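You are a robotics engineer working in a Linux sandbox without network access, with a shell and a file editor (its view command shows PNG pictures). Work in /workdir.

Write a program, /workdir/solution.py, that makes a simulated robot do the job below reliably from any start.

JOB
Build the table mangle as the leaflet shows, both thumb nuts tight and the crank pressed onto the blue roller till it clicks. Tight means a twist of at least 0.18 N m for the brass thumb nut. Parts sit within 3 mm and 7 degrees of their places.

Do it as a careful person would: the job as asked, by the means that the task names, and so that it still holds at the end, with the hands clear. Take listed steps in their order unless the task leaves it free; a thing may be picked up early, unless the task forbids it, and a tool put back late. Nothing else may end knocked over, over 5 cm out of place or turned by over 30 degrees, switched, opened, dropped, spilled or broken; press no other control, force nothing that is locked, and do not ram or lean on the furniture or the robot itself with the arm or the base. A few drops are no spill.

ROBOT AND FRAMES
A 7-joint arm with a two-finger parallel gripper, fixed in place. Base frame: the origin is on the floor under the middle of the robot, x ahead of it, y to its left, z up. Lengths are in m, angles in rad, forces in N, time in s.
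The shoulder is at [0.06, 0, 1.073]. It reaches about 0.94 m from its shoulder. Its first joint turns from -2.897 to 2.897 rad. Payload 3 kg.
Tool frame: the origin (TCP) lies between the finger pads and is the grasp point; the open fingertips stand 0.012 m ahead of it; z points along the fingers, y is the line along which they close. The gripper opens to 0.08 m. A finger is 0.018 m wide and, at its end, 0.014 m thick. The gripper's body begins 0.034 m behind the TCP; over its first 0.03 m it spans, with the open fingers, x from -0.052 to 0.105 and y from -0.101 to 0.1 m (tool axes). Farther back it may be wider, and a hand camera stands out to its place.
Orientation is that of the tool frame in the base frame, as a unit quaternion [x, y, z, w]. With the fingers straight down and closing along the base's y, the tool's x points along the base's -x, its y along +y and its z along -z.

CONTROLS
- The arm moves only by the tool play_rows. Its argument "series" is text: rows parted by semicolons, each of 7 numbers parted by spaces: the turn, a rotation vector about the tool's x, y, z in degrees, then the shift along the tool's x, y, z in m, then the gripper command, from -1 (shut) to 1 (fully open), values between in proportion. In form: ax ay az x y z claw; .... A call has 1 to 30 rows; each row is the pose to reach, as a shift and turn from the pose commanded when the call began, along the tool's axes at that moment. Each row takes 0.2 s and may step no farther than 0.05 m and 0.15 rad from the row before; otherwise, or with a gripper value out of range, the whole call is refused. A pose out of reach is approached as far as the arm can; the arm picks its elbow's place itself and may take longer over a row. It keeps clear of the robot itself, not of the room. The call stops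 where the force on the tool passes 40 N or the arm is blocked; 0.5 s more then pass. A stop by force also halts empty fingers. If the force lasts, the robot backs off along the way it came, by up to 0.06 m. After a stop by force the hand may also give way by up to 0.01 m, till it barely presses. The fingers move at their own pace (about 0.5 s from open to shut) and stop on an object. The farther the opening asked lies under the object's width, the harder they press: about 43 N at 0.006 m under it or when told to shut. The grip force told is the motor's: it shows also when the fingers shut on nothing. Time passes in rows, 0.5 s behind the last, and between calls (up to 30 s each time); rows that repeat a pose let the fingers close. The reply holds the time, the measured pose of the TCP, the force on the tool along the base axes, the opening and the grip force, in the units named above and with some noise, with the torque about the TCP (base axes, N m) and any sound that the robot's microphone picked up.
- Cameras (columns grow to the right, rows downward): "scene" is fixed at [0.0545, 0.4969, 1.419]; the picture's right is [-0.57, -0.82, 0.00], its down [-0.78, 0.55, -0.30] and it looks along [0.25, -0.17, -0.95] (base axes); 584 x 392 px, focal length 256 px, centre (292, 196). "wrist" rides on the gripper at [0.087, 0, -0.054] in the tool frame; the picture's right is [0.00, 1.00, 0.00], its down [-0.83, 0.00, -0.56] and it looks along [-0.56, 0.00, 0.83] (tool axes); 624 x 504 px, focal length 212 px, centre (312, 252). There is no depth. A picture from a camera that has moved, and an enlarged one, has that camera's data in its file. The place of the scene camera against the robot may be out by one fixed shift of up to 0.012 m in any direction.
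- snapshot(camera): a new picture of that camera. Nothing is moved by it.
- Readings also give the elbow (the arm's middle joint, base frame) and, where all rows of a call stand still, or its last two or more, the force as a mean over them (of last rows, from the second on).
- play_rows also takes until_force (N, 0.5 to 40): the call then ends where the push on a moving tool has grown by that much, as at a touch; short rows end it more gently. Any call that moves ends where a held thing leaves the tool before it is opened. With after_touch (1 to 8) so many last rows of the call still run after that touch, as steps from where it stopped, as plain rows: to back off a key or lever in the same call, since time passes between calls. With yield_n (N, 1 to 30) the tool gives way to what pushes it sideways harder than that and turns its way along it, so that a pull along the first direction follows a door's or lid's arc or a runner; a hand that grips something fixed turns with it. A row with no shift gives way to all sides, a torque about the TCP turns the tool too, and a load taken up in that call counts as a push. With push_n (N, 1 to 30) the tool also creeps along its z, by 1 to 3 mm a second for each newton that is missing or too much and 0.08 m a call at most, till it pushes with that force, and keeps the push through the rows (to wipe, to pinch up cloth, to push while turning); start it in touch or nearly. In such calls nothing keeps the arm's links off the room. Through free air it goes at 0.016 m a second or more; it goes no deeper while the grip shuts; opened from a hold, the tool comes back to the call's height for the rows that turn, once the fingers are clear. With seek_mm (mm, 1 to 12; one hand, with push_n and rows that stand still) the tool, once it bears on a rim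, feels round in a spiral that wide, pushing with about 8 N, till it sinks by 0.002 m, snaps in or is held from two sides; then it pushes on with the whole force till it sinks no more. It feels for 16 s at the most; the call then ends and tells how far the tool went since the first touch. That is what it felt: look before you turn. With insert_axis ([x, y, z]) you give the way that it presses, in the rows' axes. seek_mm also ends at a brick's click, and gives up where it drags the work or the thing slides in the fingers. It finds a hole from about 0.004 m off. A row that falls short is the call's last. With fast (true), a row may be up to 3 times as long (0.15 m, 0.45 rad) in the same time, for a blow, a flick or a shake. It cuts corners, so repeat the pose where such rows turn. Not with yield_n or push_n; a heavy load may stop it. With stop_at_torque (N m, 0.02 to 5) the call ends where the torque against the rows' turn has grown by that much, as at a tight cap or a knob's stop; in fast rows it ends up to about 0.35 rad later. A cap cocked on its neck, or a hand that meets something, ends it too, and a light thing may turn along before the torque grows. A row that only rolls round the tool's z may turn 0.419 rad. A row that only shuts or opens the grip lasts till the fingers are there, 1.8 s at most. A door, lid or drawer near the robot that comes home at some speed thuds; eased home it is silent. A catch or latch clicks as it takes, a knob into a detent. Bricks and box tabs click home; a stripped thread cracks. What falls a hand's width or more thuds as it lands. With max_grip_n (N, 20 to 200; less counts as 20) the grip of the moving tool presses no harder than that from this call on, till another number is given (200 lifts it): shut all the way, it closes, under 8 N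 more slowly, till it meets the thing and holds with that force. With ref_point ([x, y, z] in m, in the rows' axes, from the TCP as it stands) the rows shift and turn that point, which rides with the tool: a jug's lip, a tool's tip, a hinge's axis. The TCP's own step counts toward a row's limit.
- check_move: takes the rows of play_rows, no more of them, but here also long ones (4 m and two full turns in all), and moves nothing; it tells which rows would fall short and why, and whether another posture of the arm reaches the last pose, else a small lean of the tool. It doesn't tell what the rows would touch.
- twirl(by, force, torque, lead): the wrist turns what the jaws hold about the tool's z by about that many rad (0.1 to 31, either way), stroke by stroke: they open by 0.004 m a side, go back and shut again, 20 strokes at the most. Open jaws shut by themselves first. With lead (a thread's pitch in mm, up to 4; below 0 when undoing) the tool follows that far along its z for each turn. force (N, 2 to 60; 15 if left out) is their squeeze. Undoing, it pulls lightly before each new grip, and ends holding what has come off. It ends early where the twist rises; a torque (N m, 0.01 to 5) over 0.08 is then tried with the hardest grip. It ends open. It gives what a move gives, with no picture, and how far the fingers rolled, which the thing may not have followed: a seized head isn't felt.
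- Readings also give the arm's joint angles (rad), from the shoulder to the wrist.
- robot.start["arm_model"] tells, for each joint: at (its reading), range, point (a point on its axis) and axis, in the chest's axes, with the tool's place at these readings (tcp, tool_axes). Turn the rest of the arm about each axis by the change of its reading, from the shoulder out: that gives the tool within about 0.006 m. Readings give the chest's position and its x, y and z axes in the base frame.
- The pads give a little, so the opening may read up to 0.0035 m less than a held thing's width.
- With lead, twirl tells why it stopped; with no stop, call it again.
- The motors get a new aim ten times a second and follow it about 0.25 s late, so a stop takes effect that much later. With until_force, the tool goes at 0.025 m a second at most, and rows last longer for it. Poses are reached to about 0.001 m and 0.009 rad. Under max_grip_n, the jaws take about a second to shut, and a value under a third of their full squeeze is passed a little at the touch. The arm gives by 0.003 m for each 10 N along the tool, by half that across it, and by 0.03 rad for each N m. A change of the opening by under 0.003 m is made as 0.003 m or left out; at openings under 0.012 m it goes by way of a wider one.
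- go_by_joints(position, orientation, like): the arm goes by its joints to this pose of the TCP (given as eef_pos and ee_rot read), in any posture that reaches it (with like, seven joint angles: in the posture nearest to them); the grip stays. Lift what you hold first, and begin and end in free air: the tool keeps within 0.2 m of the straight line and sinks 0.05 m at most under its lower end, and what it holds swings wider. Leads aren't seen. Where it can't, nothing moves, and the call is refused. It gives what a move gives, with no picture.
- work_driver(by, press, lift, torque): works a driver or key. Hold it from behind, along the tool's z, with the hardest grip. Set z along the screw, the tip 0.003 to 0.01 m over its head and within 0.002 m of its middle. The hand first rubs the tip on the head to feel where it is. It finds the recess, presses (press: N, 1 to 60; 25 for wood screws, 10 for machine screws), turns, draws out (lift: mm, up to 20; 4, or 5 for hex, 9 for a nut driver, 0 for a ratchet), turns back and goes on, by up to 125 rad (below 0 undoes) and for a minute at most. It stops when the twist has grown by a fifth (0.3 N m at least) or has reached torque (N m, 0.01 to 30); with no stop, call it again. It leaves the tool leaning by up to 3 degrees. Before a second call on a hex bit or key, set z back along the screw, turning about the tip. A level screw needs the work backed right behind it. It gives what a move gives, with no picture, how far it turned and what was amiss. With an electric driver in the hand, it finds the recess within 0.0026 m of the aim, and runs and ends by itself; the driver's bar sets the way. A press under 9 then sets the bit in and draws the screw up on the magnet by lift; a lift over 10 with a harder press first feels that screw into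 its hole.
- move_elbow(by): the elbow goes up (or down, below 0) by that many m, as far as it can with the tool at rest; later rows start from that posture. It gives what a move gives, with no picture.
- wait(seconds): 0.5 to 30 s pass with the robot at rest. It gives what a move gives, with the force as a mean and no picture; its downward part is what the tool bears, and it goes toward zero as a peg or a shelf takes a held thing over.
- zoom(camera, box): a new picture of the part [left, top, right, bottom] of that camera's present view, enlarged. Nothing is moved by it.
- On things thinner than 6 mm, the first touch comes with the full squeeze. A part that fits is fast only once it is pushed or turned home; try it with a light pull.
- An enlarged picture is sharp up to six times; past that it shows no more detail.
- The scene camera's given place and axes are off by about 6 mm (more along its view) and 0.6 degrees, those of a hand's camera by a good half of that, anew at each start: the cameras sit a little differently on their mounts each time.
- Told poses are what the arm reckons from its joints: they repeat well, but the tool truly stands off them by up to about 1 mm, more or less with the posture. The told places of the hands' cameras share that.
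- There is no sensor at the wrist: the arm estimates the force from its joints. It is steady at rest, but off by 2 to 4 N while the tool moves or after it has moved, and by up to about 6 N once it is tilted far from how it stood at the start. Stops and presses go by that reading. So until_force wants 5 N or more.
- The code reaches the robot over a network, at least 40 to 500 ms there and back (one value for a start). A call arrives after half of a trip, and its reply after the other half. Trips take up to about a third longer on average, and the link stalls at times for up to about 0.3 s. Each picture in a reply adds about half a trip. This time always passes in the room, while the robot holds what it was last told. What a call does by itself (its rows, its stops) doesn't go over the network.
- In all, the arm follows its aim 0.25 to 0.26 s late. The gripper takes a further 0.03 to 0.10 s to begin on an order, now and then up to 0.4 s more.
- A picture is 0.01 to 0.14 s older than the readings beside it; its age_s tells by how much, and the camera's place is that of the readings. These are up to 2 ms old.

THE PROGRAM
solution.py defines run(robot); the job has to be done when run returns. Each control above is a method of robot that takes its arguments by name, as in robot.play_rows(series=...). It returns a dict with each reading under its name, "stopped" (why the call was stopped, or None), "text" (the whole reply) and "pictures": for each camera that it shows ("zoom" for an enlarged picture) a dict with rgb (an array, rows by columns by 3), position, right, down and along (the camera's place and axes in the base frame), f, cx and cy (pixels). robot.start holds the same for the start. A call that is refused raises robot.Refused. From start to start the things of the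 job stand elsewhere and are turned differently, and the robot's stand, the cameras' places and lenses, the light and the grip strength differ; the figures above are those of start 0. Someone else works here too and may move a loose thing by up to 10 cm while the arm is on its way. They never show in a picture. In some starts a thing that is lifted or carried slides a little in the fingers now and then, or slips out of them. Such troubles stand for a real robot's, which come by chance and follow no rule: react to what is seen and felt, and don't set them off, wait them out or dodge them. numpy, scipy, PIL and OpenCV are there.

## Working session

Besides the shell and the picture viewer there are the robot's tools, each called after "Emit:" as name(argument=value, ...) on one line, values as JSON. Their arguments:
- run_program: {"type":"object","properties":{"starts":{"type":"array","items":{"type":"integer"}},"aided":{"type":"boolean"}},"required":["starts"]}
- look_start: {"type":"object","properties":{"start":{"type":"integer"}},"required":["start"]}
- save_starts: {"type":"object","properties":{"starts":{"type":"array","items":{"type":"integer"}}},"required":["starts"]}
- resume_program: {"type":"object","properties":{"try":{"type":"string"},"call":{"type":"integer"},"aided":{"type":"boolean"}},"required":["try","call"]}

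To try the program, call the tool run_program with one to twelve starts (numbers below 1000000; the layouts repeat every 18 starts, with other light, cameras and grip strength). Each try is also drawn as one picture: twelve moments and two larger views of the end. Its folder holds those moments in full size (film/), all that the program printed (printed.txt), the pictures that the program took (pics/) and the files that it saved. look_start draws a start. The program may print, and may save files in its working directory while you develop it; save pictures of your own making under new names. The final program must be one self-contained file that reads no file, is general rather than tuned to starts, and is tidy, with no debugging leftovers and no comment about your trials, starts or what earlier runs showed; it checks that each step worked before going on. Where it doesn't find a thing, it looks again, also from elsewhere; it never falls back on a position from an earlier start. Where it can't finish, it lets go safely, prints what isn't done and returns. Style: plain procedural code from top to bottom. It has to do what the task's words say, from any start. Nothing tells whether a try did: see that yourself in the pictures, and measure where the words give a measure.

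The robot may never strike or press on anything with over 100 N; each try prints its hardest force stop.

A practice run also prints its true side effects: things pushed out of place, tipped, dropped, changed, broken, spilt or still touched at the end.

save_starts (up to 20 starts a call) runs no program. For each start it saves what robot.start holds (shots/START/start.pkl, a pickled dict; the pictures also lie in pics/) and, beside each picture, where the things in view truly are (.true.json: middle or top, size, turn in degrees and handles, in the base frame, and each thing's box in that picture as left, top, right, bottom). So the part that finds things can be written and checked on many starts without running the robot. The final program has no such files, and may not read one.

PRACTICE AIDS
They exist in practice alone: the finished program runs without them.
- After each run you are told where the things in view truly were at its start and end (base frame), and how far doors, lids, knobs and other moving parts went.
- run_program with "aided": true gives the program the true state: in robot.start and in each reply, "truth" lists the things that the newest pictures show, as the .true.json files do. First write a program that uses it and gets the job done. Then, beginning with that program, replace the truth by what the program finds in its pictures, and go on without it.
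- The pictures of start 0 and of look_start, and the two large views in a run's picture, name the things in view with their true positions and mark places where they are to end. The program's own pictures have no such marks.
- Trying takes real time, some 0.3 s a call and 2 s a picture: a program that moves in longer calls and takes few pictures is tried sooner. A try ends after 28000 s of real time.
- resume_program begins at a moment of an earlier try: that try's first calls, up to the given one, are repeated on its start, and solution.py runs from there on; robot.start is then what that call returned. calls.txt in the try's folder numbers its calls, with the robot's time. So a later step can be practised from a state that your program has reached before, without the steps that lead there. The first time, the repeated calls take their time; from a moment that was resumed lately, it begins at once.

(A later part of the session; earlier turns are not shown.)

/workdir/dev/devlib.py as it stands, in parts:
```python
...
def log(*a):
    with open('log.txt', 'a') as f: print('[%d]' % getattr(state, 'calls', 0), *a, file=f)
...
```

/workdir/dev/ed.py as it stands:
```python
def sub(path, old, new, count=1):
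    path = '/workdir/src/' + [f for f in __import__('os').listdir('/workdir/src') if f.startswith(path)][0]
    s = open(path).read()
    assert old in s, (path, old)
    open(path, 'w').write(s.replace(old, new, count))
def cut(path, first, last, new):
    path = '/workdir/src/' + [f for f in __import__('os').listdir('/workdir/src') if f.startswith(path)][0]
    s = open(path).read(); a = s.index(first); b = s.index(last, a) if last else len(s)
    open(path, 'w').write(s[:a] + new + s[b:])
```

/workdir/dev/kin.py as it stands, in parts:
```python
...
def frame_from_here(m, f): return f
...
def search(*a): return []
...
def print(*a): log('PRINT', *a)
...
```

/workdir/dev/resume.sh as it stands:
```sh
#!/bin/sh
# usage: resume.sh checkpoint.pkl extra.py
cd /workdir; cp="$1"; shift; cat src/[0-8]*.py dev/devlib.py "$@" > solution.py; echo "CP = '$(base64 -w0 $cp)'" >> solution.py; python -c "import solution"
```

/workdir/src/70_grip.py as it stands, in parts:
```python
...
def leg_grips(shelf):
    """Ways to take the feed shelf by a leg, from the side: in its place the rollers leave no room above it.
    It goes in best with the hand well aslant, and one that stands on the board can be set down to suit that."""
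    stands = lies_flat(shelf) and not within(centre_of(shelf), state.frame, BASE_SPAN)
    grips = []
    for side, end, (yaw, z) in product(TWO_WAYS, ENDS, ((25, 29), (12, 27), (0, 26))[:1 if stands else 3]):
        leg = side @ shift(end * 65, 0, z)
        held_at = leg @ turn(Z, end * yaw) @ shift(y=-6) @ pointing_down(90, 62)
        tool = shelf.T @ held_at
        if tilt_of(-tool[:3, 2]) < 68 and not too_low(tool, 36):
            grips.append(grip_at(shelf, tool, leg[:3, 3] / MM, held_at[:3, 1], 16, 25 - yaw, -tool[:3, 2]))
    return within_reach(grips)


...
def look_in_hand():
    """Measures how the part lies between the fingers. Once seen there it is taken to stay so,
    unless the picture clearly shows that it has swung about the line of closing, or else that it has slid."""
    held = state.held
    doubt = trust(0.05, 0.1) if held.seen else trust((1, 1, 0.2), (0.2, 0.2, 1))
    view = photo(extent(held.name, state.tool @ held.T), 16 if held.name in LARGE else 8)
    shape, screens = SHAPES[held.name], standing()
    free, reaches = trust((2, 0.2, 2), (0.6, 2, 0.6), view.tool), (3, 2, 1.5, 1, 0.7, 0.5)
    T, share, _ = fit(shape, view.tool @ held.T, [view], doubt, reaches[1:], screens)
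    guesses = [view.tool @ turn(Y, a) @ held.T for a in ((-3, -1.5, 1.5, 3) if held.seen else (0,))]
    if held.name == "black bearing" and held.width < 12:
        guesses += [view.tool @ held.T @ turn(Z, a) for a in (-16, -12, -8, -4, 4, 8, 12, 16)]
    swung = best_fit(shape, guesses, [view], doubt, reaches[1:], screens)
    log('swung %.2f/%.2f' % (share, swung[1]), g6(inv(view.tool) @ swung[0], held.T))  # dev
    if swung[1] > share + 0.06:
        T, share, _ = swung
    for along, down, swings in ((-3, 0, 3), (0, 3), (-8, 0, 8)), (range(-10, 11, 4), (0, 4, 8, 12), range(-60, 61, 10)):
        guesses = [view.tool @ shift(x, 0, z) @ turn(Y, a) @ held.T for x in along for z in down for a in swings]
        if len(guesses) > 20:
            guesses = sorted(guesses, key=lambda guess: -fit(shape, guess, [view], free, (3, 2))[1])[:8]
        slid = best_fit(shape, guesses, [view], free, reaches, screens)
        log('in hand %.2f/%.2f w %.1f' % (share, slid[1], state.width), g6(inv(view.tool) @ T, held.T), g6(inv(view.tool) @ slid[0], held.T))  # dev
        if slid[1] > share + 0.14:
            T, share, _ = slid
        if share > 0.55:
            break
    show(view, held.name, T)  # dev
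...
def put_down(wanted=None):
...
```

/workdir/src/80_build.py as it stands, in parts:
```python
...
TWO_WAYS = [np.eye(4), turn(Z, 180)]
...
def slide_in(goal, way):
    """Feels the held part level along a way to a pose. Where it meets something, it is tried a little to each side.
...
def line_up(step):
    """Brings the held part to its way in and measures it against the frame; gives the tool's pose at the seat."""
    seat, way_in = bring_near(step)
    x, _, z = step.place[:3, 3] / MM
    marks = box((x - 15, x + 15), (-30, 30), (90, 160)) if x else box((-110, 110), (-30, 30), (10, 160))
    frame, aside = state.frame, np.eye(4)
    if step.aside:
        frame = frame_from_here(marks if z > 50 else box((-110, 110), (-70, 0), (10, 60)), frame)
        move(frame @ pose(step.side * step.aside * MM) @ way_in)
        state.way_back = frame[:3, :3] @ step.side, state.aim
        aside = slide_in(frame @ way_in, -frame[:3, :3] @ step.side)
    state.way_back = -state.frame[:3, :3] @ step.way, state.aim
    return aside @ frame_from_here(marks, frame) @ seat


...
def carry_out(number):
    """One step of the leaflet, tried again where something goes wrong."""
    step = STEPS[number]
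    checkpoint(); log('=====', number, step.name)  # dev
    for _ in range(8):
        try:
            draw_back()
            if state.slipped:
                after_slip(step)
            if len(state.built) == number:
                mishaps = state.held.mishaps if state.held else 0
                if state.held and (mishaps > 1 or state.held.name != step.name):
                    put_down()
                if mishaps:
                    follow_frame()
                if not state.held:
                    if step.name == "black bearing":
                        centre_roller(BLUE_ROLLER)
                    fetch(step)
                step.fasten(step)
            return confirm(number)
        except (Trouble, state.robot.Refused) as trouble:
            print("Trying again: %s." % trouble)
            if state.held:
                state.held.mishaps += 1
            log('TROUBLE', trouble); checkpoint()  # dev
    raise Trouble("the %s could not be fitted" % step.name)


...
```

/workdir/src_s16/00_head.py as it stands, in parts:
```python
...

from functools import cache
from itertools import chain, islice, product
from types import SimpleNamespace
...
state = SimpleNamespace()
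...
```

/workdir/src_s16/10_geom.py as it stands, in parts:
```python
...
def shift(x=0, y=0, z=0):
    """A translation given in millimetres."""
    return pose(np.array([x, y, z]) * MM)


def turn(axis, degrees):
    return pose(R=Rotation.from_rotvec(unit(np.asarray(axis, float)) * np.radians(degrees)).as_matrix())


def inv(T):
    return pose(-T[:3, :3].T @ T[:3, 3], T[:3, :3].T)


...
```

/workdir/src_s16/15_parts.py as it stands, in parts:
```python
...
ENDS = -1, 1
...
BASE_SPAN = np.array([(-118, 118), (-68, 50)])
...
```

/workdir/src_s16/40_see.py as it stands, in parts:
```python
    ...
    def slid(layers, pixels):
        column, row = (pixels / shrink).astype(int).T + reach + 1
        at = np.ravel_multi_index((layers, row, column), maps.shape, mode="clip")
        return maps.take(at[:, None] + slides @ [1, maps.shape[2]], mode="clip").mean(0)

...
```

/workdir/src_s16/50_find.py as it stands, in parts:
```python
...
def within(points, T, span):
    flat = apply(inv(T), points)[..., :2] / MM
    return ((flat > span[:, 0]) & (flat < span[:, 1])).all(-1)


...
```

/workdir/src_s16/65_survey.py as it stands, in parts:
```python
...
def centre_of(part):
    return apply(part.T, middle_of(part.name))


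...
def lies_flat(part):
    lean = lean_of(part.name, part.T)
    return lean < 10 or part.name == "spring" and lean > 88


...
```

View /workdir/dev/t.png

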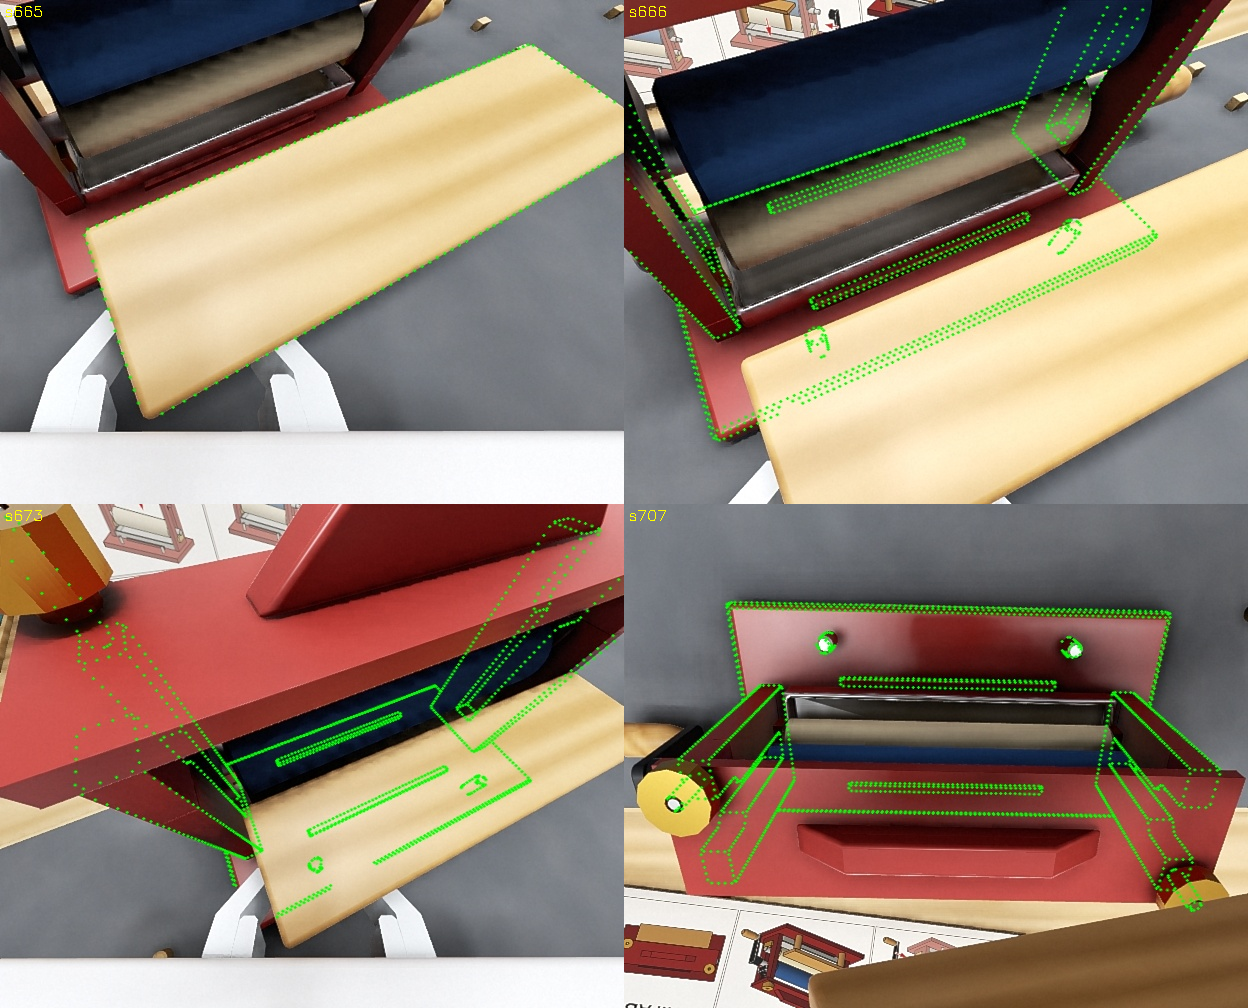

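```bash
cd /workdir && cp -r src src_s17 && cat > /tmp/e1.py <<'E'
exec(open('dev/ed.py').read())
sub('00', 'from functools import cache\n', 'from contextlib import suppress\nfrom functools import cache\n')
sub('70', '''    It goes in best with the hand well aslant, and one that stands on the board can be set down to suit that."""
    stands = lies_flat(shelf) and not within(centre_of(shelf), state.frame, BASE_SPAN)
    grips = []
    for side, end, (yaw, z) in product(TWO_WAYS, ENDS, ((25, 29), (12, 27), (0, 26))[:1 if stands else 3]):''',
'''    It is held best with the hand well aslant, and one that is on the board can first be set down to suit that."""
    in_frame = within(centre_of(shelf), state.frame, BASE_SPAN)
    grips = []
    for side, end, (yaw, z) in product(TWO_WAYS, ENDS, ((25, 29), (12, 27), (0, 26))[:3 if in_frame else 1]):''')
cut('70', '''    for along, down, swings in ((-3, 0, 3), (0, 3), (-8, 0, 8))''', '''        if len(guesses) > 20:''',
'''    near, far = ([view.tool @ shift(x, 0, z) @ turn(Y, a) @ held.T for x, z, a in product(*ranges)] for ranges in (
        ((-3, 0, 3), (0, 3), (-8, 0, 8)), (range(-10, 11, 4), (0, 4, 8, 12), range(-60, 61, 10))))
    if held.name == "feed shelf" and held.width < 20:
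        leg = shift(65 * np.sign(inv(held.T)[0, 3]))
        near += [view.tool @ held.T @ leg @ turn(Z, a) @ inv(leg) for a in range(-24, 25, 2)]
    for guesses in near, far:
''')
sub('70', '''    unless the picture clearly shows that it has swung about the line of closing, or else that it has slid."""''',
'''    unless the picture clearly shows that it has swung about the line of closing, or else that it has slid.
    What is held by a round peg or leg may also have turned about that."""''')
sub('80', '''        aside = slide_in(frame @ way_in, -frame[:3, :3] @ step.side)
    state.way_back = -state.frame[:3, :3] @ step.way, state.aim
    return aside @ frame_from_here(marks, frame) @ seat''',
'''        aside = slide_in(frame @ way_in, -frame[:3, :3] @ step.side)
    state.way_back = -state.frame[:3, :3] @ step.way, state.aim
    return aside @ (frame if step.name == "feed shelf" else frame_from_here(marks, frame)) @ seat''')
sub('80', '''    """Brings the held part to its way in and measures it against the frame; gives the tool's pose at the seat."""''',
'''    """Brings the held part to its way in and measures it against the frame; gives the tool's pose at the seat.
    The feed shelf hides the frame from there, so it goes by what was seen on the way."""''')
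sub('80', '''                if state.held and (mishaps > 1 or state.held.name != step.name):
                    put_down()
''', '''                if state.held and (mishaps > (step.name != "feed shelf") or state.held.name != step.name):
                    with suppress(Trouble):
                        look_in_hand()
                    put_down()
''')
E
cat dev/ed.py; python /tmp/e1.py && sed -n '/^def look_in_hand/,/^def close_on/p' src/70_grip.py
```

```text
def sub(path, old, new, count=1):
    path = '/workdir/src/' + [f for f in __import__('os').listdir('/workdir/src') if f.startswith(path)][0]
    s = open(path).read()
    assert old in s, (path, old)
    open(path, 'w').write(s.replace(old, new, count))
def cut(path, first, last, new):
    path = '/workdir/src/' + [f for f in __import__('os').listdir('/workdir/src') if f.startswith(path)][0]
    s = open(path).read(); a = s.index(first); b = s.index(last, a) if last else len(s)
    open(path, 'w').write(s[:a] + new + s[b:])
def look_in_hand():
    """Measures how the part lies between the fingers. Once seen there it is taken to stay so,
    unless the picture clearly shows that it has swung about the line of closing, or else that it has slid.
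    What is held by a round peg or leg may also have turned about that."""
    held = state.held
    doubt = trust(0.05, 0.1) if held.seen else trust((1, 1, 0.2), (0.2, 0.2, 1))
    view = photo(extent(held.name, state.tool @ held.T), 16 if held.name in LARGE else 8)
    shape, screens = SHAPES[held.name], standing()
    free, reaches = trust((2, 0.2, 2), (0.6, 2, 0.6), view.tool), (3, 2, 1.5, 1, 0.7, 0.5)
    T, share, _ = fit(shape, view.tool @ held.T, [view], doubt, reaches[1:], screens)
    guesses = [view.tool @ turn(Y, a) @ held.T for a in ((-3, -1.5, 1.5, 3) if held.seen else (0,))]
    if held.name == "black bearing" and held.width < 12:
        guesses += [view.tool @ held.T @ turn(Z, a) for a in (-16, -12, -8, -4, 4, 8, 12, 16)]
    swung = best_fit(shape, guesses, [view], doubt, reaches[1:], screens)
    log('swung %.2f/%.2f' % (share, swung[1]), g6(inv(view.tool) @ swung[0], held.T))  # dev
    if swung[1] > share + 0.06:
        T, share, _ = swung
    near, far = ([view.tool @ shift(x, 0, z) @ turn(Y, a) @ held.T for x, z, a in product(*ranges)] for ranges in (
        ((-3, 0, 3), (0, 3), (-8, 0, 8)), (range(-10, 11, 4), (0, 4, 8, 12), range(-60, 61, 10))))
    if held.name == "feed shelf" and held.width < 20:
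        leg = shift(65 * np.sign(inv(held.T)[0, 3]))
        near += [view.tool @ held.T @ leg @ turn(Z, a) @ inv(leg) for a in range(-24, 25, 2)]
    for guesses in near, far:
        if len(guesses) > 20:
            guesses = sorted(guesses, key=lambda guess: -fit(shape, guess, [view], free, (3, 2))[1])[:8]
        slid = best_fit(shape, guesses, [view], free, reaches, screens)
        log('in hand %.2f/%.2f w %.1f' % (share, slid[1], state.width), g6(inv(view.tool) @ T, held.T), g6(inv(view.tool) @ slid[0], held.T))  # dev
        if slid[1] > share + 0.14:
            T, share, _ = slid
        if share > 0.55:
            break
    show(view, held.name, T)  # dev
    if share < 0.35:
        raise Trouble("the %s does not lie in the hand as it should" % held.name)
    held.T, held.seen = inv(view.tool) @ T, True


def close_on(tool, back, width):
```

```bash
cd /workdir && sh dev/resume.sh runs/055_start151/cp785.pkl && python -c "import ast;ast.parse(open('solution.py').read())" && echo ok
```

```text
ok
```

Emit:
resume_program(try="055_start151", call=785, aided=true)

```text
start 151: the program ran to its end; ended at 1913 s after 129 calls; force stops 2, the hardest at 127 N; side effects: none; picture: runs/056_start151/film.png
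truly, at the start (base frame, m): table mangle frame middle [0.663, -0.001, 0.808], turned -91.0 degrees; mangle gutter middle [0.49, 0.002, 0.737], turned -91.0 degrees; plain roller middle [0.68, -0.316, 0.748], turned -179.0 degrees; drive roller middle [0.605, -0.326, 0.748], turned 177.0 degrees; brass bearing middle [0.489, 0.314, 0.736], turned -149.0 degrees; black bearing middle [0.573, 0.304, 0.741], turned -174.0 degrees; coil spring middle [0.613, 0.17, 0.741], turned -91.0 degrees; brass bearing middle [0.416, -0.032, 0.736], turned 89.0 degrees; black bearing middle [0.527, 0.134, 0.741], turned 66.0 degrees; coil spring middle [0.446, 0.379, 0.741], turned -155.0 degrees; mangle top bar middle [0.731, 0.244, 0.742], turned -91.0 degrees; feed shelf middle [0.496, 0.232, 0.757], turned 179.0 degrees; brass thumb nut middle [0.614, 0.367, 0.737], turned 87.0 degrees; brass thumb nut middle [0.415, 0.105, 0.737], turned -57.0 degrees; black roller crank middle [0.477, -0.264, 0.739], turned -3.0 degrees; grey work board middle [0.559, -0.029, 0.732], turned -91.0 degrees
truly, at the end (base frame, m): table mangle frame middle [0.665, -0.002, 0.808], turned -89.0 degrees; mangle gutter middle [0.674, -0.001, 0.749], turned -89.0 degrees; plain roller middle [0.674, -0.001, 0.78], turned -179.0 degrees; drive roller middle [0.674, -0.009, 0.818], turned -178.0 degrees; brass bearing middle [0.676, -0.102, 0.766], turned 92.0 degrees; black bearing middle [0.677, -0.101, 0.837], turned -89.0 degrees; brass bearing middle [0.671, 0.099, 0.766], turned -89.0 degrees; black bearing middle [0.671, 0.099, 0.837], turned 91.0 degrees; mangle top bar middle [0.674, -0.002, 0.876], turned 92.0 degrees; feed shelf middle [0.622, -0.003, 0.769], turned 91.0 degrees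; brass thumb nut middle [0.611, 0.378, 0.737], turned 108.0 degrees; brass thumb nut middle [0.692, 0.099, 0.879], turned -90.0 degrees; black roller crank middle [0.488, -0.17, 0.739], turned 1.0 degrees; grey work board middle [0.56, -0.029, 0.732], turned -91.0 degrees
Trying again: the feed shelf did not go in.
Not done: the jaws did not close on the part as they should.
```

```bash
cd /workdir && ls runs/056_start151 | head -80 | tr '\n' ' '; echo; cut -c1-210 runs/056_start151/log.txt | head -150
```

```text
calls.txt cp785.pkl cp792.pkl cp854.pkl cp860.pkl film film.png log.txt pics printed.txt replies.txt s797.jpg s801.jpg s803.jpg s807.jpg s812.jpg s813.jpg s856.jpg s864.jpg s868.jpg s871.jpg s875.jpg s878.jpg s879.jpg s896.jpg s900.jpg s906.jpg solution.py wide792_0.json wide792_0.png wide792_1.json wide792_1.png wide792_2.json wide792_2.png 
[785] CHECKPOINT cpu 1
[785] ===== 13 feed shelf
[785] DETOUR [-0.52  0.9   0.56  0.43 -0.72  2.37 -0.48] [390.   -97.18 279.99] [320.   -97.18 279.99] 30
[785] CHECKPOINT cpu 1
[785] WAY OUT 0 -inf
[788] elbow 0.013 [-0.88  0.44  0.44  1.63 -0.33  1.44 -0.33] [ 1.1  0.9 -0.3  0.  -0.3 -0. ]
[792] frame in survey 0.75 [-1.3 -2.7 -1.  -0.  -0.   2.9]
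[792]    large feed shelf 0.97 [  40. -177.   28.]
[793] elbow 0.012 [-0.04  0.4   0.55  1.72 -0.04  1.38  0.53] [-0.1 -0.8 -0.9 -0.1 -0.2  0. ]
[797]    feed shelf False e0.91 c1.00 lean 0 True
[797] match feed shelf 0.91 [  40. -177.   27.] lean 0 truth feed shelf T0 [-0.2 -0.8 -1. ]
[797] survey, large done; missing []
[797] survey done; missing []
[801]    feed shelf False e0.90 c1.00 lean 0 True
[801] match feed shelf 0.90 [  40. -178.   27.] lean 0 truth feed shelf T0 [-0.3 -0.8 -0.8]
[801] grip feed shelf [-65.   0.  29.] [ 0.91 -0.42  0.  ] tilt 62 30
[803] hover fit 0.97 [ 0.5 -0.3  0.1 -0.3 -0.1 -0. ]
[805] feel 30.0 left 0.3 F [ 0.8  1.5 -2. ] None [ 0.4  0.1  0.1  0.1  0.2 -0.2]
[806] gripped w 14.4 of 16.0 F [ 1.1  1.6 -1.9] [ 0.2 -0.2  0.1  0.3 -0.1 -0.3]
[807] swung 0.97/0.97 [ 0.2  0.1  0.1  0.2  0.1 -0.3]
[807] in hand 0.97/0.97 w 14.4 [ 0.2  0.1  0.1  0.2  0.1 -0.3] [ 0.2  0.1  0.2  0.2  0.2 -0.3]
[808] seat room 11.9
[812] swung 0.96/0.60 [-1.1  0.  -0.4  0.1 -1.2  0.1]
[812] in hand 0.96/0.97 w 14.4 [-0.   0.  -0.  -0.1  0.1  0.1] [-0.1  0.1 -0.1 -0.2 -0.   0.1]
[813] frame here 0.30 [-0.4  0.8 -0.8 -0.  -0.   0.1]
[819] feel 48.0 left 0.4 F [ 0.2  2.9 -2.7] None [ 0.  -0.4 -0.1 -0.1 -0.1  0.1]
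[822]    TEXT stopped in row 3: the force on the tool changed by as much as was asked; the commanded pose now lies on the row's line, as far along as the tool got
[822] feel 29.4 left 18.3 F [ 1.4  1.5 -1.5] stopped in row 3: the force on the tool  [ 0.   0.  18.3 -0.1 -0.1  0.1]
[823]    TEXT stopped in row 2: the force on the tool changed by as much as was asked; the commanded pose now lies on the row's line, as far along as the tool got
[823] feel 18.3 left 18.3 F [ 0.   1.6 -1.4] stopped in row 2: the force on the tool  [ 0.3  0.2 18.3 -0.1 -0.1  0.1]
[827]    TEXT stopped in row 2: the force on the tool changed by as much as was asked; the commanded pose now lies on the row's line, as far along as the tool got
[827] feel 23.3 left 18.0 F [ 1.6  1.8 -2.1] stopped in row 2: the force on the tool  [ 0.2  0.5 18.   0.  -0.1  0.1]
[828]    TEXT stopped in row 2: the force on the tool changed by as much as was asked; the commanded pose now lies on the row's line, as far along as the tool got
[828] feel 18.0 left 18.0 F [ 1.   1.8 -1.2] stopped in row 2: the force on the tool  [ 0.2  0.5 18.   0.  -0.1  0.1]
[832]    TEXT stopped in row 3: the force on the tool changed by as much as was asked; the commanded pose now lies on the row's line, as far along as the tool got
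[832] feel 23.0 left 17.9 F [-0.3  1.6 -1.9] stopped in row 3: the force on the tool  [ 0.2  0.3 17.9 -0.1 -0.1  0.1]
[833]    TEXT stopped in row 2: the force on the tool changed by as much as was asked; the commanded pose now lies on the row's line, as far along as the tool got
[833] feel 17.9 left 17.9 F [ 0.2  1.8 -0.8] stopped in row 2: the force on the tool  [ 0.2  0.3 17.9 -0.1 -0.1  0.1]
[837]    TEXT stopped in row 3: the force on the tool changed by as much as was asked; the commanded pose now lies on the row's line, as far along as the tool got
[837] feel 23.0 left 18.1 F [-1.3  1.3  0.2] stopped in row 3: the force on the tool  [-0.2  0.2 18.1 -0.1 -0.1  0.1]
[838]    TEXT stopped in row 2: the force on the tool changed by as much as was asked; the commanded pose now lies on the row's line, as far along as the tool got
[838] feel 18.1 left 18.0 F [-1.   1.7 -0.6] stopped in row 2: the force on the tool  [-0.1  0.4 18.   0.  -0.1  0.1]
[842]    TEXT stopped in row 3: the force on the tool changed by as much as was asked; the commanded pose now lies on the row's line, as far along as the tool got
[842] feel 23.0 left 17.9 F [ 0.4  1.8 -1.9] stopped in row 3: the force on the tool  [ 0.6  0.4 17.9  0.  -0.1  0.1]
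[843]    TEXT stopped in row 2: the force on the tool changed by as much as was asked; the commanded pose now lies on the row's line, as far along as the tool got
[843] feel 17.9 left 17.9 F [-0.9  1.6 -0.2] stopped in row 2: the force on the tool  [ 0.5  0.3 17.9  0.  -0.1  0.1]
[847]    TEXT stopped in row 3: the force on the tool changed by as much as was asked; the commanded pose now lies on the row's line, as far along as the tool got
[847] feel 23.0 left 18.1 F [-2.1  1.9 -1. ] stopped in row 3: the force on the tool  [ 0.3  0.2 18.1  0.  -0.1  0.1]
[848]    TEXT stopped in row 2: the force on the tool changed by as much as was asked; the commanded pose now lies on the row's line, as far along as the tool got
[848] feel 18.1 left 18.1 F [-0.9  1.8 -2.1] stopped in row 2: the force on the tool  [ 0.2  0.2 18.1 -0.1 -0.1  0.1]
[852]    TEXT stopped in row 3: the force on the tool changed by as much as was asked; the commanded pose now lies on the row's line, as far along as the tool got
[852] feel 23.1 left 17.8 F [-1.   2.  -1.8] stopped in row 3: the force on the tool  [-0.1  0.2 17.8  0.  -0.1  0.1]
[853]    TEXT stopped in row 2: the force on the tool changed by as much as was asked; the commanded pose now lies on the row's line, as far along as the tool got
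[853] feel 17.8 left 17.8 F [-0.1  1.6 -1.3] stopped in row 2: the force on the tool  [-0.2  0.1 17.8 -0.1 -0.1  0.1]
[854] TROUBLE the feed shelf did not go in
[854] CHECKPOINT cpu 19
[856] swung 0.36/0.38 [ 1.1  0.   0.2 -0.1  1.5  0. ]
[856] in hand 0.36/0.96 w 14.4 [ 0.   0.  -0.  -0.   0.1 -0.1] [-0.6  0.9 -1.7 -1.4 -0.5  0.1]
[856] put down feed shelf [ -87.7  -239.25   29.38] tilt 62 lean 1
[858] feel 20.0 left 0.0 F [ 1.3  1.6 -2.5] None [-0.3  0.3  0.   0.1 -0.1 -0.1]
[860] DETOUR [-0.12  0.51  0.7   2.77 -2.06  1.38 -0.14] [-103.95 -268.61   47.22] [ -3.   -12.03 290.  ] 30
[860] CHECKPOINT cpu 22
[864] whole frame 0.78 [ 3.1 -0.6  0.3  0.1 -0.   3.4]
[864] FRAME MOVED 0.78 [0.3 2.3 0.  0.  0.  2.3]
[868]    feed shelf False e0.88 c1.00 lean 0 True
[868] match feed shelf 0.88 [ -21. -241.   27.] lean 0 truth feed shelf T0 [-0.1 -0.5 -0.8]
[868] grip feed shelf [-65.   0.  29.] [ 0.91 -0.42  0.  ] tilt 62 30
[871] hover fit 0.97 [-0.2 -0.4  0.3 -0.2  0.4 -0. ]
[873] feel 30.0 left 0.2 F [-0.7  1.9 -2.4] None [ 0.4 -0.2  0.5 -0.   0.2 -0. ]
[874] gripped w 14.4 of 16.0 F [-0.4  1.8 -2.5] [-0.  -0.6  0.5  0.3 -0.  -0.1]
[875] swung 0.91/0.91 [-0.4  0.2 -0.6 -0.1  0.  -0.1]
[875] in hand 0.91/0.91 w 14.4 [-0.4  0.2 -0.6 -0.1  0.  -0.1] [-0.4  0.1 -0.2 -0.   0.5 -0. ]
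[876] seat room 11.9
[878] swung 0.96/0.72 [-1.1  0.  -0.4  0.1 -1.2  0. ]
[878] in hand 0.96/0.96 w 14.4 [-0.   0.  -0.  -0.1  0.   0. ] [-0.1  0.   0.1 -0.1  0.1 -0. ]
[879] frame here 0.86 [ 0.2 -0.1  0.4  0.   0.  -0.1]
[885] feel 48.0 left 0.5 F [-0.9  1.5 -2.6] None [ 0.1 -0.5 -0.3 -0.1 -0.1 -0.1]
[889] feel 29.3 left -0.2 F [ 1.   1.4 -2.1] None [-0.   0.2 -0.2 -0.1 -0.2 -0.2]
[896] SITS feed shelf 0.95 [ 0.3  0.1 -0.8] 0.3 truth [0.1 0.5 0.1] T0 frame [-0.3 -0.1 -0.2]
[900] SITS blue roller 0.88 [-3.8  0.7 -1. ] 0.1 truth [-4.5 -0.2 -0. ] T90 frame [-0.3 -0.3  0.3]
[904] elbow 0.048 [-0.27  0.62  0.43  1.49 -0.27  1.09 -2.92] [ 0.2 -0.6 -0.3  0.2 -0.1 -0.2]
[906] SITS blue roller 0.89 [-3.9  0.1 -0.8] 0.1 truth [-4.5 -0.2 -0. ] T90 frame [ 0.  -0.5 -0.2]
[906] CENTRE blue roller [-3.89  0.06 -0.81]
[910] feel 30.0 left 0.2 F [0.3 1.  0.4] None [ 0.9  0.4 -0.3 -0.1  0.1 -0.1]
[911] gripped w 13.4 of 22.0 F [-1.7  0.6  0.8] [ 0.1 -1.1 -0.2  0.1  0.1 -0.1]
[914] END ['the jaws did not close on the part as they should'] cpu 27 t 1913.1
```

```bash
cd /workdir && head -5 runs/056_start151/calls.txt | cut -c1-250; wc -l runs/056_start151/calls.txt runs/055_start151/calls.txt; grep -n -i "stop" runs/056_start151/calls.txt | cut -c1-260 | head -40; grep -n -o "stops so far[^|]*" runs/056_start151/replies.txt | uniq -f1 | head; grep -n -o "stops so far[^|]*" runs/055_start151/replies.txt | uniq -f1 | head
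```

```text
1 1.4 s play_rows
2 1.6 s zoom
3 4.8 s play_rows
4 4.9 s zoom
5 7.9 s play_rows
  914 runs/056_start151/calls.txt
  827 runs/055_start151/calls.txt
 1741 total
1:stops so far: 2, the hardest at 127 N
37:stops so far: 2, the hardest at 127 N 
39:stops so far: 2, the hardest at 127 N
42:stops so far: 2, the hardest at 127 N 
44:stops so far: 2, the hardest at 127 N
47:stops so far: 2, the hardest at 127 N 
49:stops so far: 2, the hardest at 127 N
52:stops so far: 2, the hardest at 127 N 
54:stops so far: 2, the hardest at 127 N
57:stops so far: 2, the hardest at 127 N 
```

View /workdir/runs/056_start151/film.png

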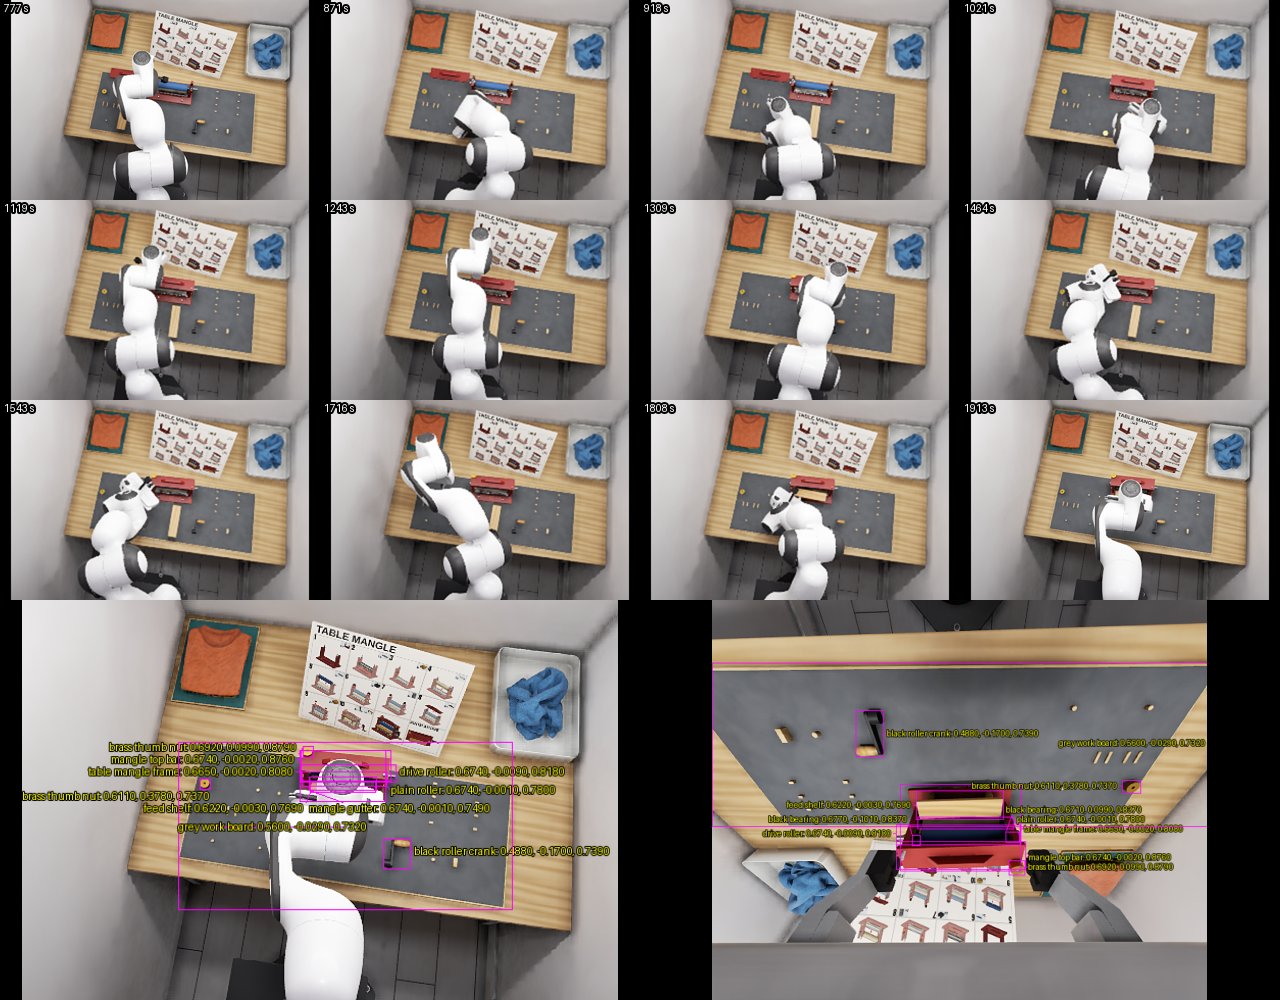

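```bash
cd /workdir && python - <<'E'
import glob,re,numpy as np
sh=[];sv=[]
for f in sorted(glob.glob('runs/0[45]*/log.txt')):
    step=''
    for l in open(f):
        if '=====' in l: step=l.split('=====')[1].strip()
        m=re.search(r'frame here (\S+)',l)
        if m: sh.append((float(m[1]),f[5:-8],step,l.strip()[:70]))
        m=re.search(r'frame in survey (\S+) \[(.*)\]',l)
        if m: sv.append((abs(float(m[2].split()[5])),float(m[1]),f[5:-8],m[2]))
sh.sort(); print(len(sh)); [print(s) for s in sh[:16]]
sv.sort(reverse=True); print(len(sv)); [print(s) for s in sv[:12]]
E
cat dev/resume.sh dev/build.sh; sed -n 1,60p src/50_find.py
```

```text
1078
(0.0, '041_start108', '12 crank', '[581] frame here 0.00 [ 0.2 -0.3  0.1  0.   0.1 -0. ]')
(0.0, '041_start108', '9 top bar', '[384] frame here 0.00 [ 0.1  0.4  0.4 -0.   0.  -0.1]')
(0.0, '041_start109', '12 crank', '[545] frame here 0.00 [ 0.7 -1.1 -0.3  0.1  0.1 -0. ]')
(0.0, '041_start109', '9 top bar', '[426] frame here 0.00 [ 0.2 -0.5  0.6  0.   0.1 -0.1]')
(0.0, '041_start111', '9 top bar', '[384] frame here 0.00 [ 0.1 -0.1  0.5  0.   0.  -0.1]')
(0.0, '041_start111', '9 top bar', '[439] frame here 0.00 [-0.   0.1  0.5 -0.  -0.  -0. ]')
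(0.0, '041_start111', '9 top bar', '[510] frame here 0.00 [-0.   0.2  0.7 -0.   0.  -0. ]')
(0.0, '041_start111', '9 top bar', '[554] frame here 0.00 [ 0.2  0.1  0.7 -0.   0.  -0. ]')
(0.0, '041_start112', '12 crank', '[531] frame here 0.00 [-0.5 -1.2  0.6  0.   0.1 -0.1]')
(0.0, '041_start112', '9 top bar', '[414] frame here 0.00 [ 0.4 -0.1  1.   0.  -0.   0. ]')
(0.0, '041_start113', '12 crank', '[785] frame here 0.00 [-0.2 -0.   0.2  0.1  0.   0. ]')
(0.0, '041_start113', '9 top bar', '[660] frame here 0.00 [-0.4  0.1  0.4 -0.   0.  -0. ]')
(0.0, '041_start117', '12 crank', '[513] frame here 0.00 [-0.7 -0.8  0.1  0.1  0.  -0. ]')
(0.0, '041_start117', '9 top bar', '[386] frame here 0.00 [-0.3 -0.2  0.6 -0.   0.  -0.1]')
(0.0, '041_start118', '9 top bar', '[409] frame here 0.00 [-0.1  0.2  0.8 -0.  -0.  -0.1]')
(0.0, '041_start120', '12 crank', '[634] frame here 0.00 [-0.6 -0.1  0.3  0.   0.1 -0. ]')
194
(2.9, 0.75, '056_start151', '-1.3 -2.7 -1.  -0.  -0.   2.9')
(0.4, 0.8, '055_start151', '-0.1  0.5 -0.6  0.   0.  -0.4')
(0.4, 0.75, '053_start150', '-0.2 -0.3 -0.3  0.   0.  -0.4')
(0.3, 0.85, '051_start143', ' 0.1  0.4  0.1  0.  -0.   0.3')
(0.3, 0.83, '051_start146', ' 0.7 -0.1 -0.4  0.   0.1 -0.3')
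(0.3, 0.83, '051_start143', '-0.2  0.4 -0.5 -0.1 -0.   0.3')
(0.3, 0.72, '053_start150', '-0.3  0.1 -0.8 -0.   0.1 -0.3')
(0.2, 0.89, '051_start146', ' 0.7 -0.1 -0.3 -0.   0.1 -0.2')
(0.2, 0.88, '051_start146', ' 0.5 -0.4 -0.6 -0.   0.1 -0.2')
(0.2, 0.84, '051_start143', '-0.1  0.4 -0.3 -0.1 -0.   0.2')
(0.2, 0.84, '041_start121', ' 0.2 -0.3 -0.4 -0.   0.  -0.2')
(0.2, 0.83, '051_start138', '-0.4 -0.3 -0.2 -0.  -0.  -0.2')
#!/bin/sh
# usage: resume.sh checkpoint.pkl extra.py
cd /workdir; cp="$1"; shift; cat src/[0-8]*.py dev/devlib.py "$@" > solution.py; echo "CP = '$(base64 -w0 $cp)'" >> solution.py; python -c "import solution"
#!/bin/sh
cd /workdir; cat src/[0-8]*.py dev/devlib.py "$@" > solution.py; python -c "import solution"; python -m pyflakes solution.py 2>/dev/null | grep -v "imported but"

# ---------------------------------------------------------------- finding the loose parts

SMALL = "brass bearing", "black bearing", "thumb nut", "spring"
LARGE = "feed shelf", "gutter", "top bar", "plain roller", "blue roller"
ODD_LEAD = 0.06
YAWS = {"thumb nut": (0, 15), "brass bearing": range(0, 180, 12), "black bearing": range(0, 180, 12),
        "crank": range(0, 360, 8), "blue roller": range(0, 360, 4)}
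SHELF_ON_SIDE = 74.4
TOPPLED = {"feed shelf": (SHELF_ON_SIDE, -SHELF_ON_SIDE, 180), "top bar": (141, -141, 180), "gutter": (180,)}


def on_board(points):
    """Points in millimetres on the work board, counted from where the frame stood at first."""
    return apply(inv(state.board), points) / MM


def middle_of(name):
    return SHAPES[name]["span"].mean(0)


def within(points, T, span):
    flat = apply(inv(T), points)[..., :2] / MM
    return ((flat > span[:, 0]) & (flat < span[:, 1])).all(-1)


def ground_at(points, doubt=0):
    """The height of the table, the board or the frame's base under the points, or within doubt millimetres of them."""
    on_base = within(points, state.frame, BASE_SPAN + [-doubt, doubt])
    on_wood = within(points, state.board, BOARD_SPAN + [-2 * doubt, 2 * doubt])
    return state.board[2, 3] + (BASE_HEIGHT * on_base - BOARD_HEIGHT * ~on_wood) * MM


def resting(name, T, spot):
    """The part, turned like T, let down with its middle over a spot."""
    T = pose(spot - T[:3, :3] @ middle_of(name), T[:3, :3])
    corners = apply(T, SHAPES[name]["corners"])
    return pose([0, 0, (ground_at(corners) - corners[:, 2]).max()]) @ T


def usual_turns(name):
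    """The turns in which a part lies flat; on a second search also those in which it lies when it has toppled."""
    if name == "spring":
        return [np.eye(4)] + [turn(Z, yaw) @ turn(Y, 90) for yaw in range(0, 180, 10)]
    rolls = (0, 180) if name in ("crank", "thumb nut") else (0, *TOPPLED.get(name, ())) if state.surveys > 1 else (0,)
    return [turn(Z, yaw) @ turn(X, roll) for roll in rolls for yaw in YAWS.get(name, range(0, 180, 4))]


def all_turns(name):
    """Turns that cover every way in which a part can lie; a long one does not stand on end."""
    if name.endswith("roller"):
        return [T @ turn(Y, pitch) for T in usual_turns(name) for pitch in (-16, -8, 0, 8, 16)]
    if name in LARGE:
        return [turn(Z, yaw) @ turn(Y, pitch) @ turn(X, roll) for yaw in range(0, 360, 6)
                for pitch in (-18, -8, 0, 8, 18) for roll in range(0, 31 if name == "gutter" else 181, 15)]
    ups = [turn(Y, np.degrees(np.arccos(1 - 2 * k / 170))) @ turn(Z, 137.508 * k) for k in np.arange(170) + 0.5]
    if name in ("thumb nut", "spring"):
        return [inv(up) for up in ups if name != "spring" or up[2, 2] > -0.1]
    return [turn(Z, yaw) @ up for up in ups if up[2, 1] >= 0 or name == "crank" for yaw in range(0, 360, 15)]
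```

```bash
cd /workdir && python - <<'E'
import glob,re,numpy as np,collections
d=collections.defaultdict(list)
for f in sorted(glob.glob('runs/0[45]*/log.txt')):
    step='';n=0;slid=False
    for l in open(f):
        if '=====' in l: step=' '.join(l.split('=====')[1].split()[1:])
        if 'seat room' in l: n=0
        m=re.search(r'frame here (\S+)',l)
        if m: d[step,n].append((float(m[1]),f[5:-8],l.strip()[:60])); n+=1
for k,v in sorted(d.items()):
    s=np.array([x[0] for x in v]); print(k,len(s),np.percentile(s,[0,5,25,50]).round(2),(s<.45).sum(), [x[1]+x[2] for x in sorted(v) if 0<x[0]<.55][:3])
E
```

```text
('black bearing', 0) 116 [0.79 0.83 0.86 0.88] 0 []
('blue roller', 0) 57 [0.59 0.76 0.82 0.85] 0 []
('brass bearing', 0) 117 [0.55 0.77 0.83 0.85] 0 []
('crank', 0) 60 [0.   0.64 0.76 0.8 ] 2 ['041_start122[522] frame here 0.20 [-0.1  0.6  0.  -0.  -0.   0. ]', '042_start115[608] frame here 0.47 [-0.  -0.6  1.4  0.   0.  -0. ]']
('crank', 1) 60 [0. 0. 0. 0.] 42 ['053_start148[644] frame here 0.50 [-0.6  0.1  0.8  0.   0.   0. ]']
('feed shelf', 0) 62 [0.3  0.69 0.83 0.87] 1 ['056_start151[813] frame here 0.30 [-0.4  0.8 -0.8 -0.  -0.   0.1]']
('feed shelf', 1) 60 [0.67 0.81 0.87 0.89] 0 []
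('gutter', 0) 70 [0.7  0.72 0.75 0.77] 0 []
('gutter', 1) 68 [0.76 0.79 0.82 0.84] 0 []
('plain roller', 0) 57 [0.39 0.73 0.79 0.83] 1 ['042_start115[177] frame here 0.39 [-0.8 -0.3 -0.6 -0.1  0.   0. ]']
('spring', 0) 117 [0.8  0.84 0.88 0.9 ] 0 []
('thumb nut', 0) 114 [0.51 0.72 0.78 0.84] 0 ['042_start115[568] frame here 0.51 [-0.4  0.2  0.4 -0.   0.  -0. ]']
('top bar', 0) 60 [0.79 0.83 0.84 0.87] 0 []
('top bar', 1) 60 [0. 0. 0. 0.] 60 []
```

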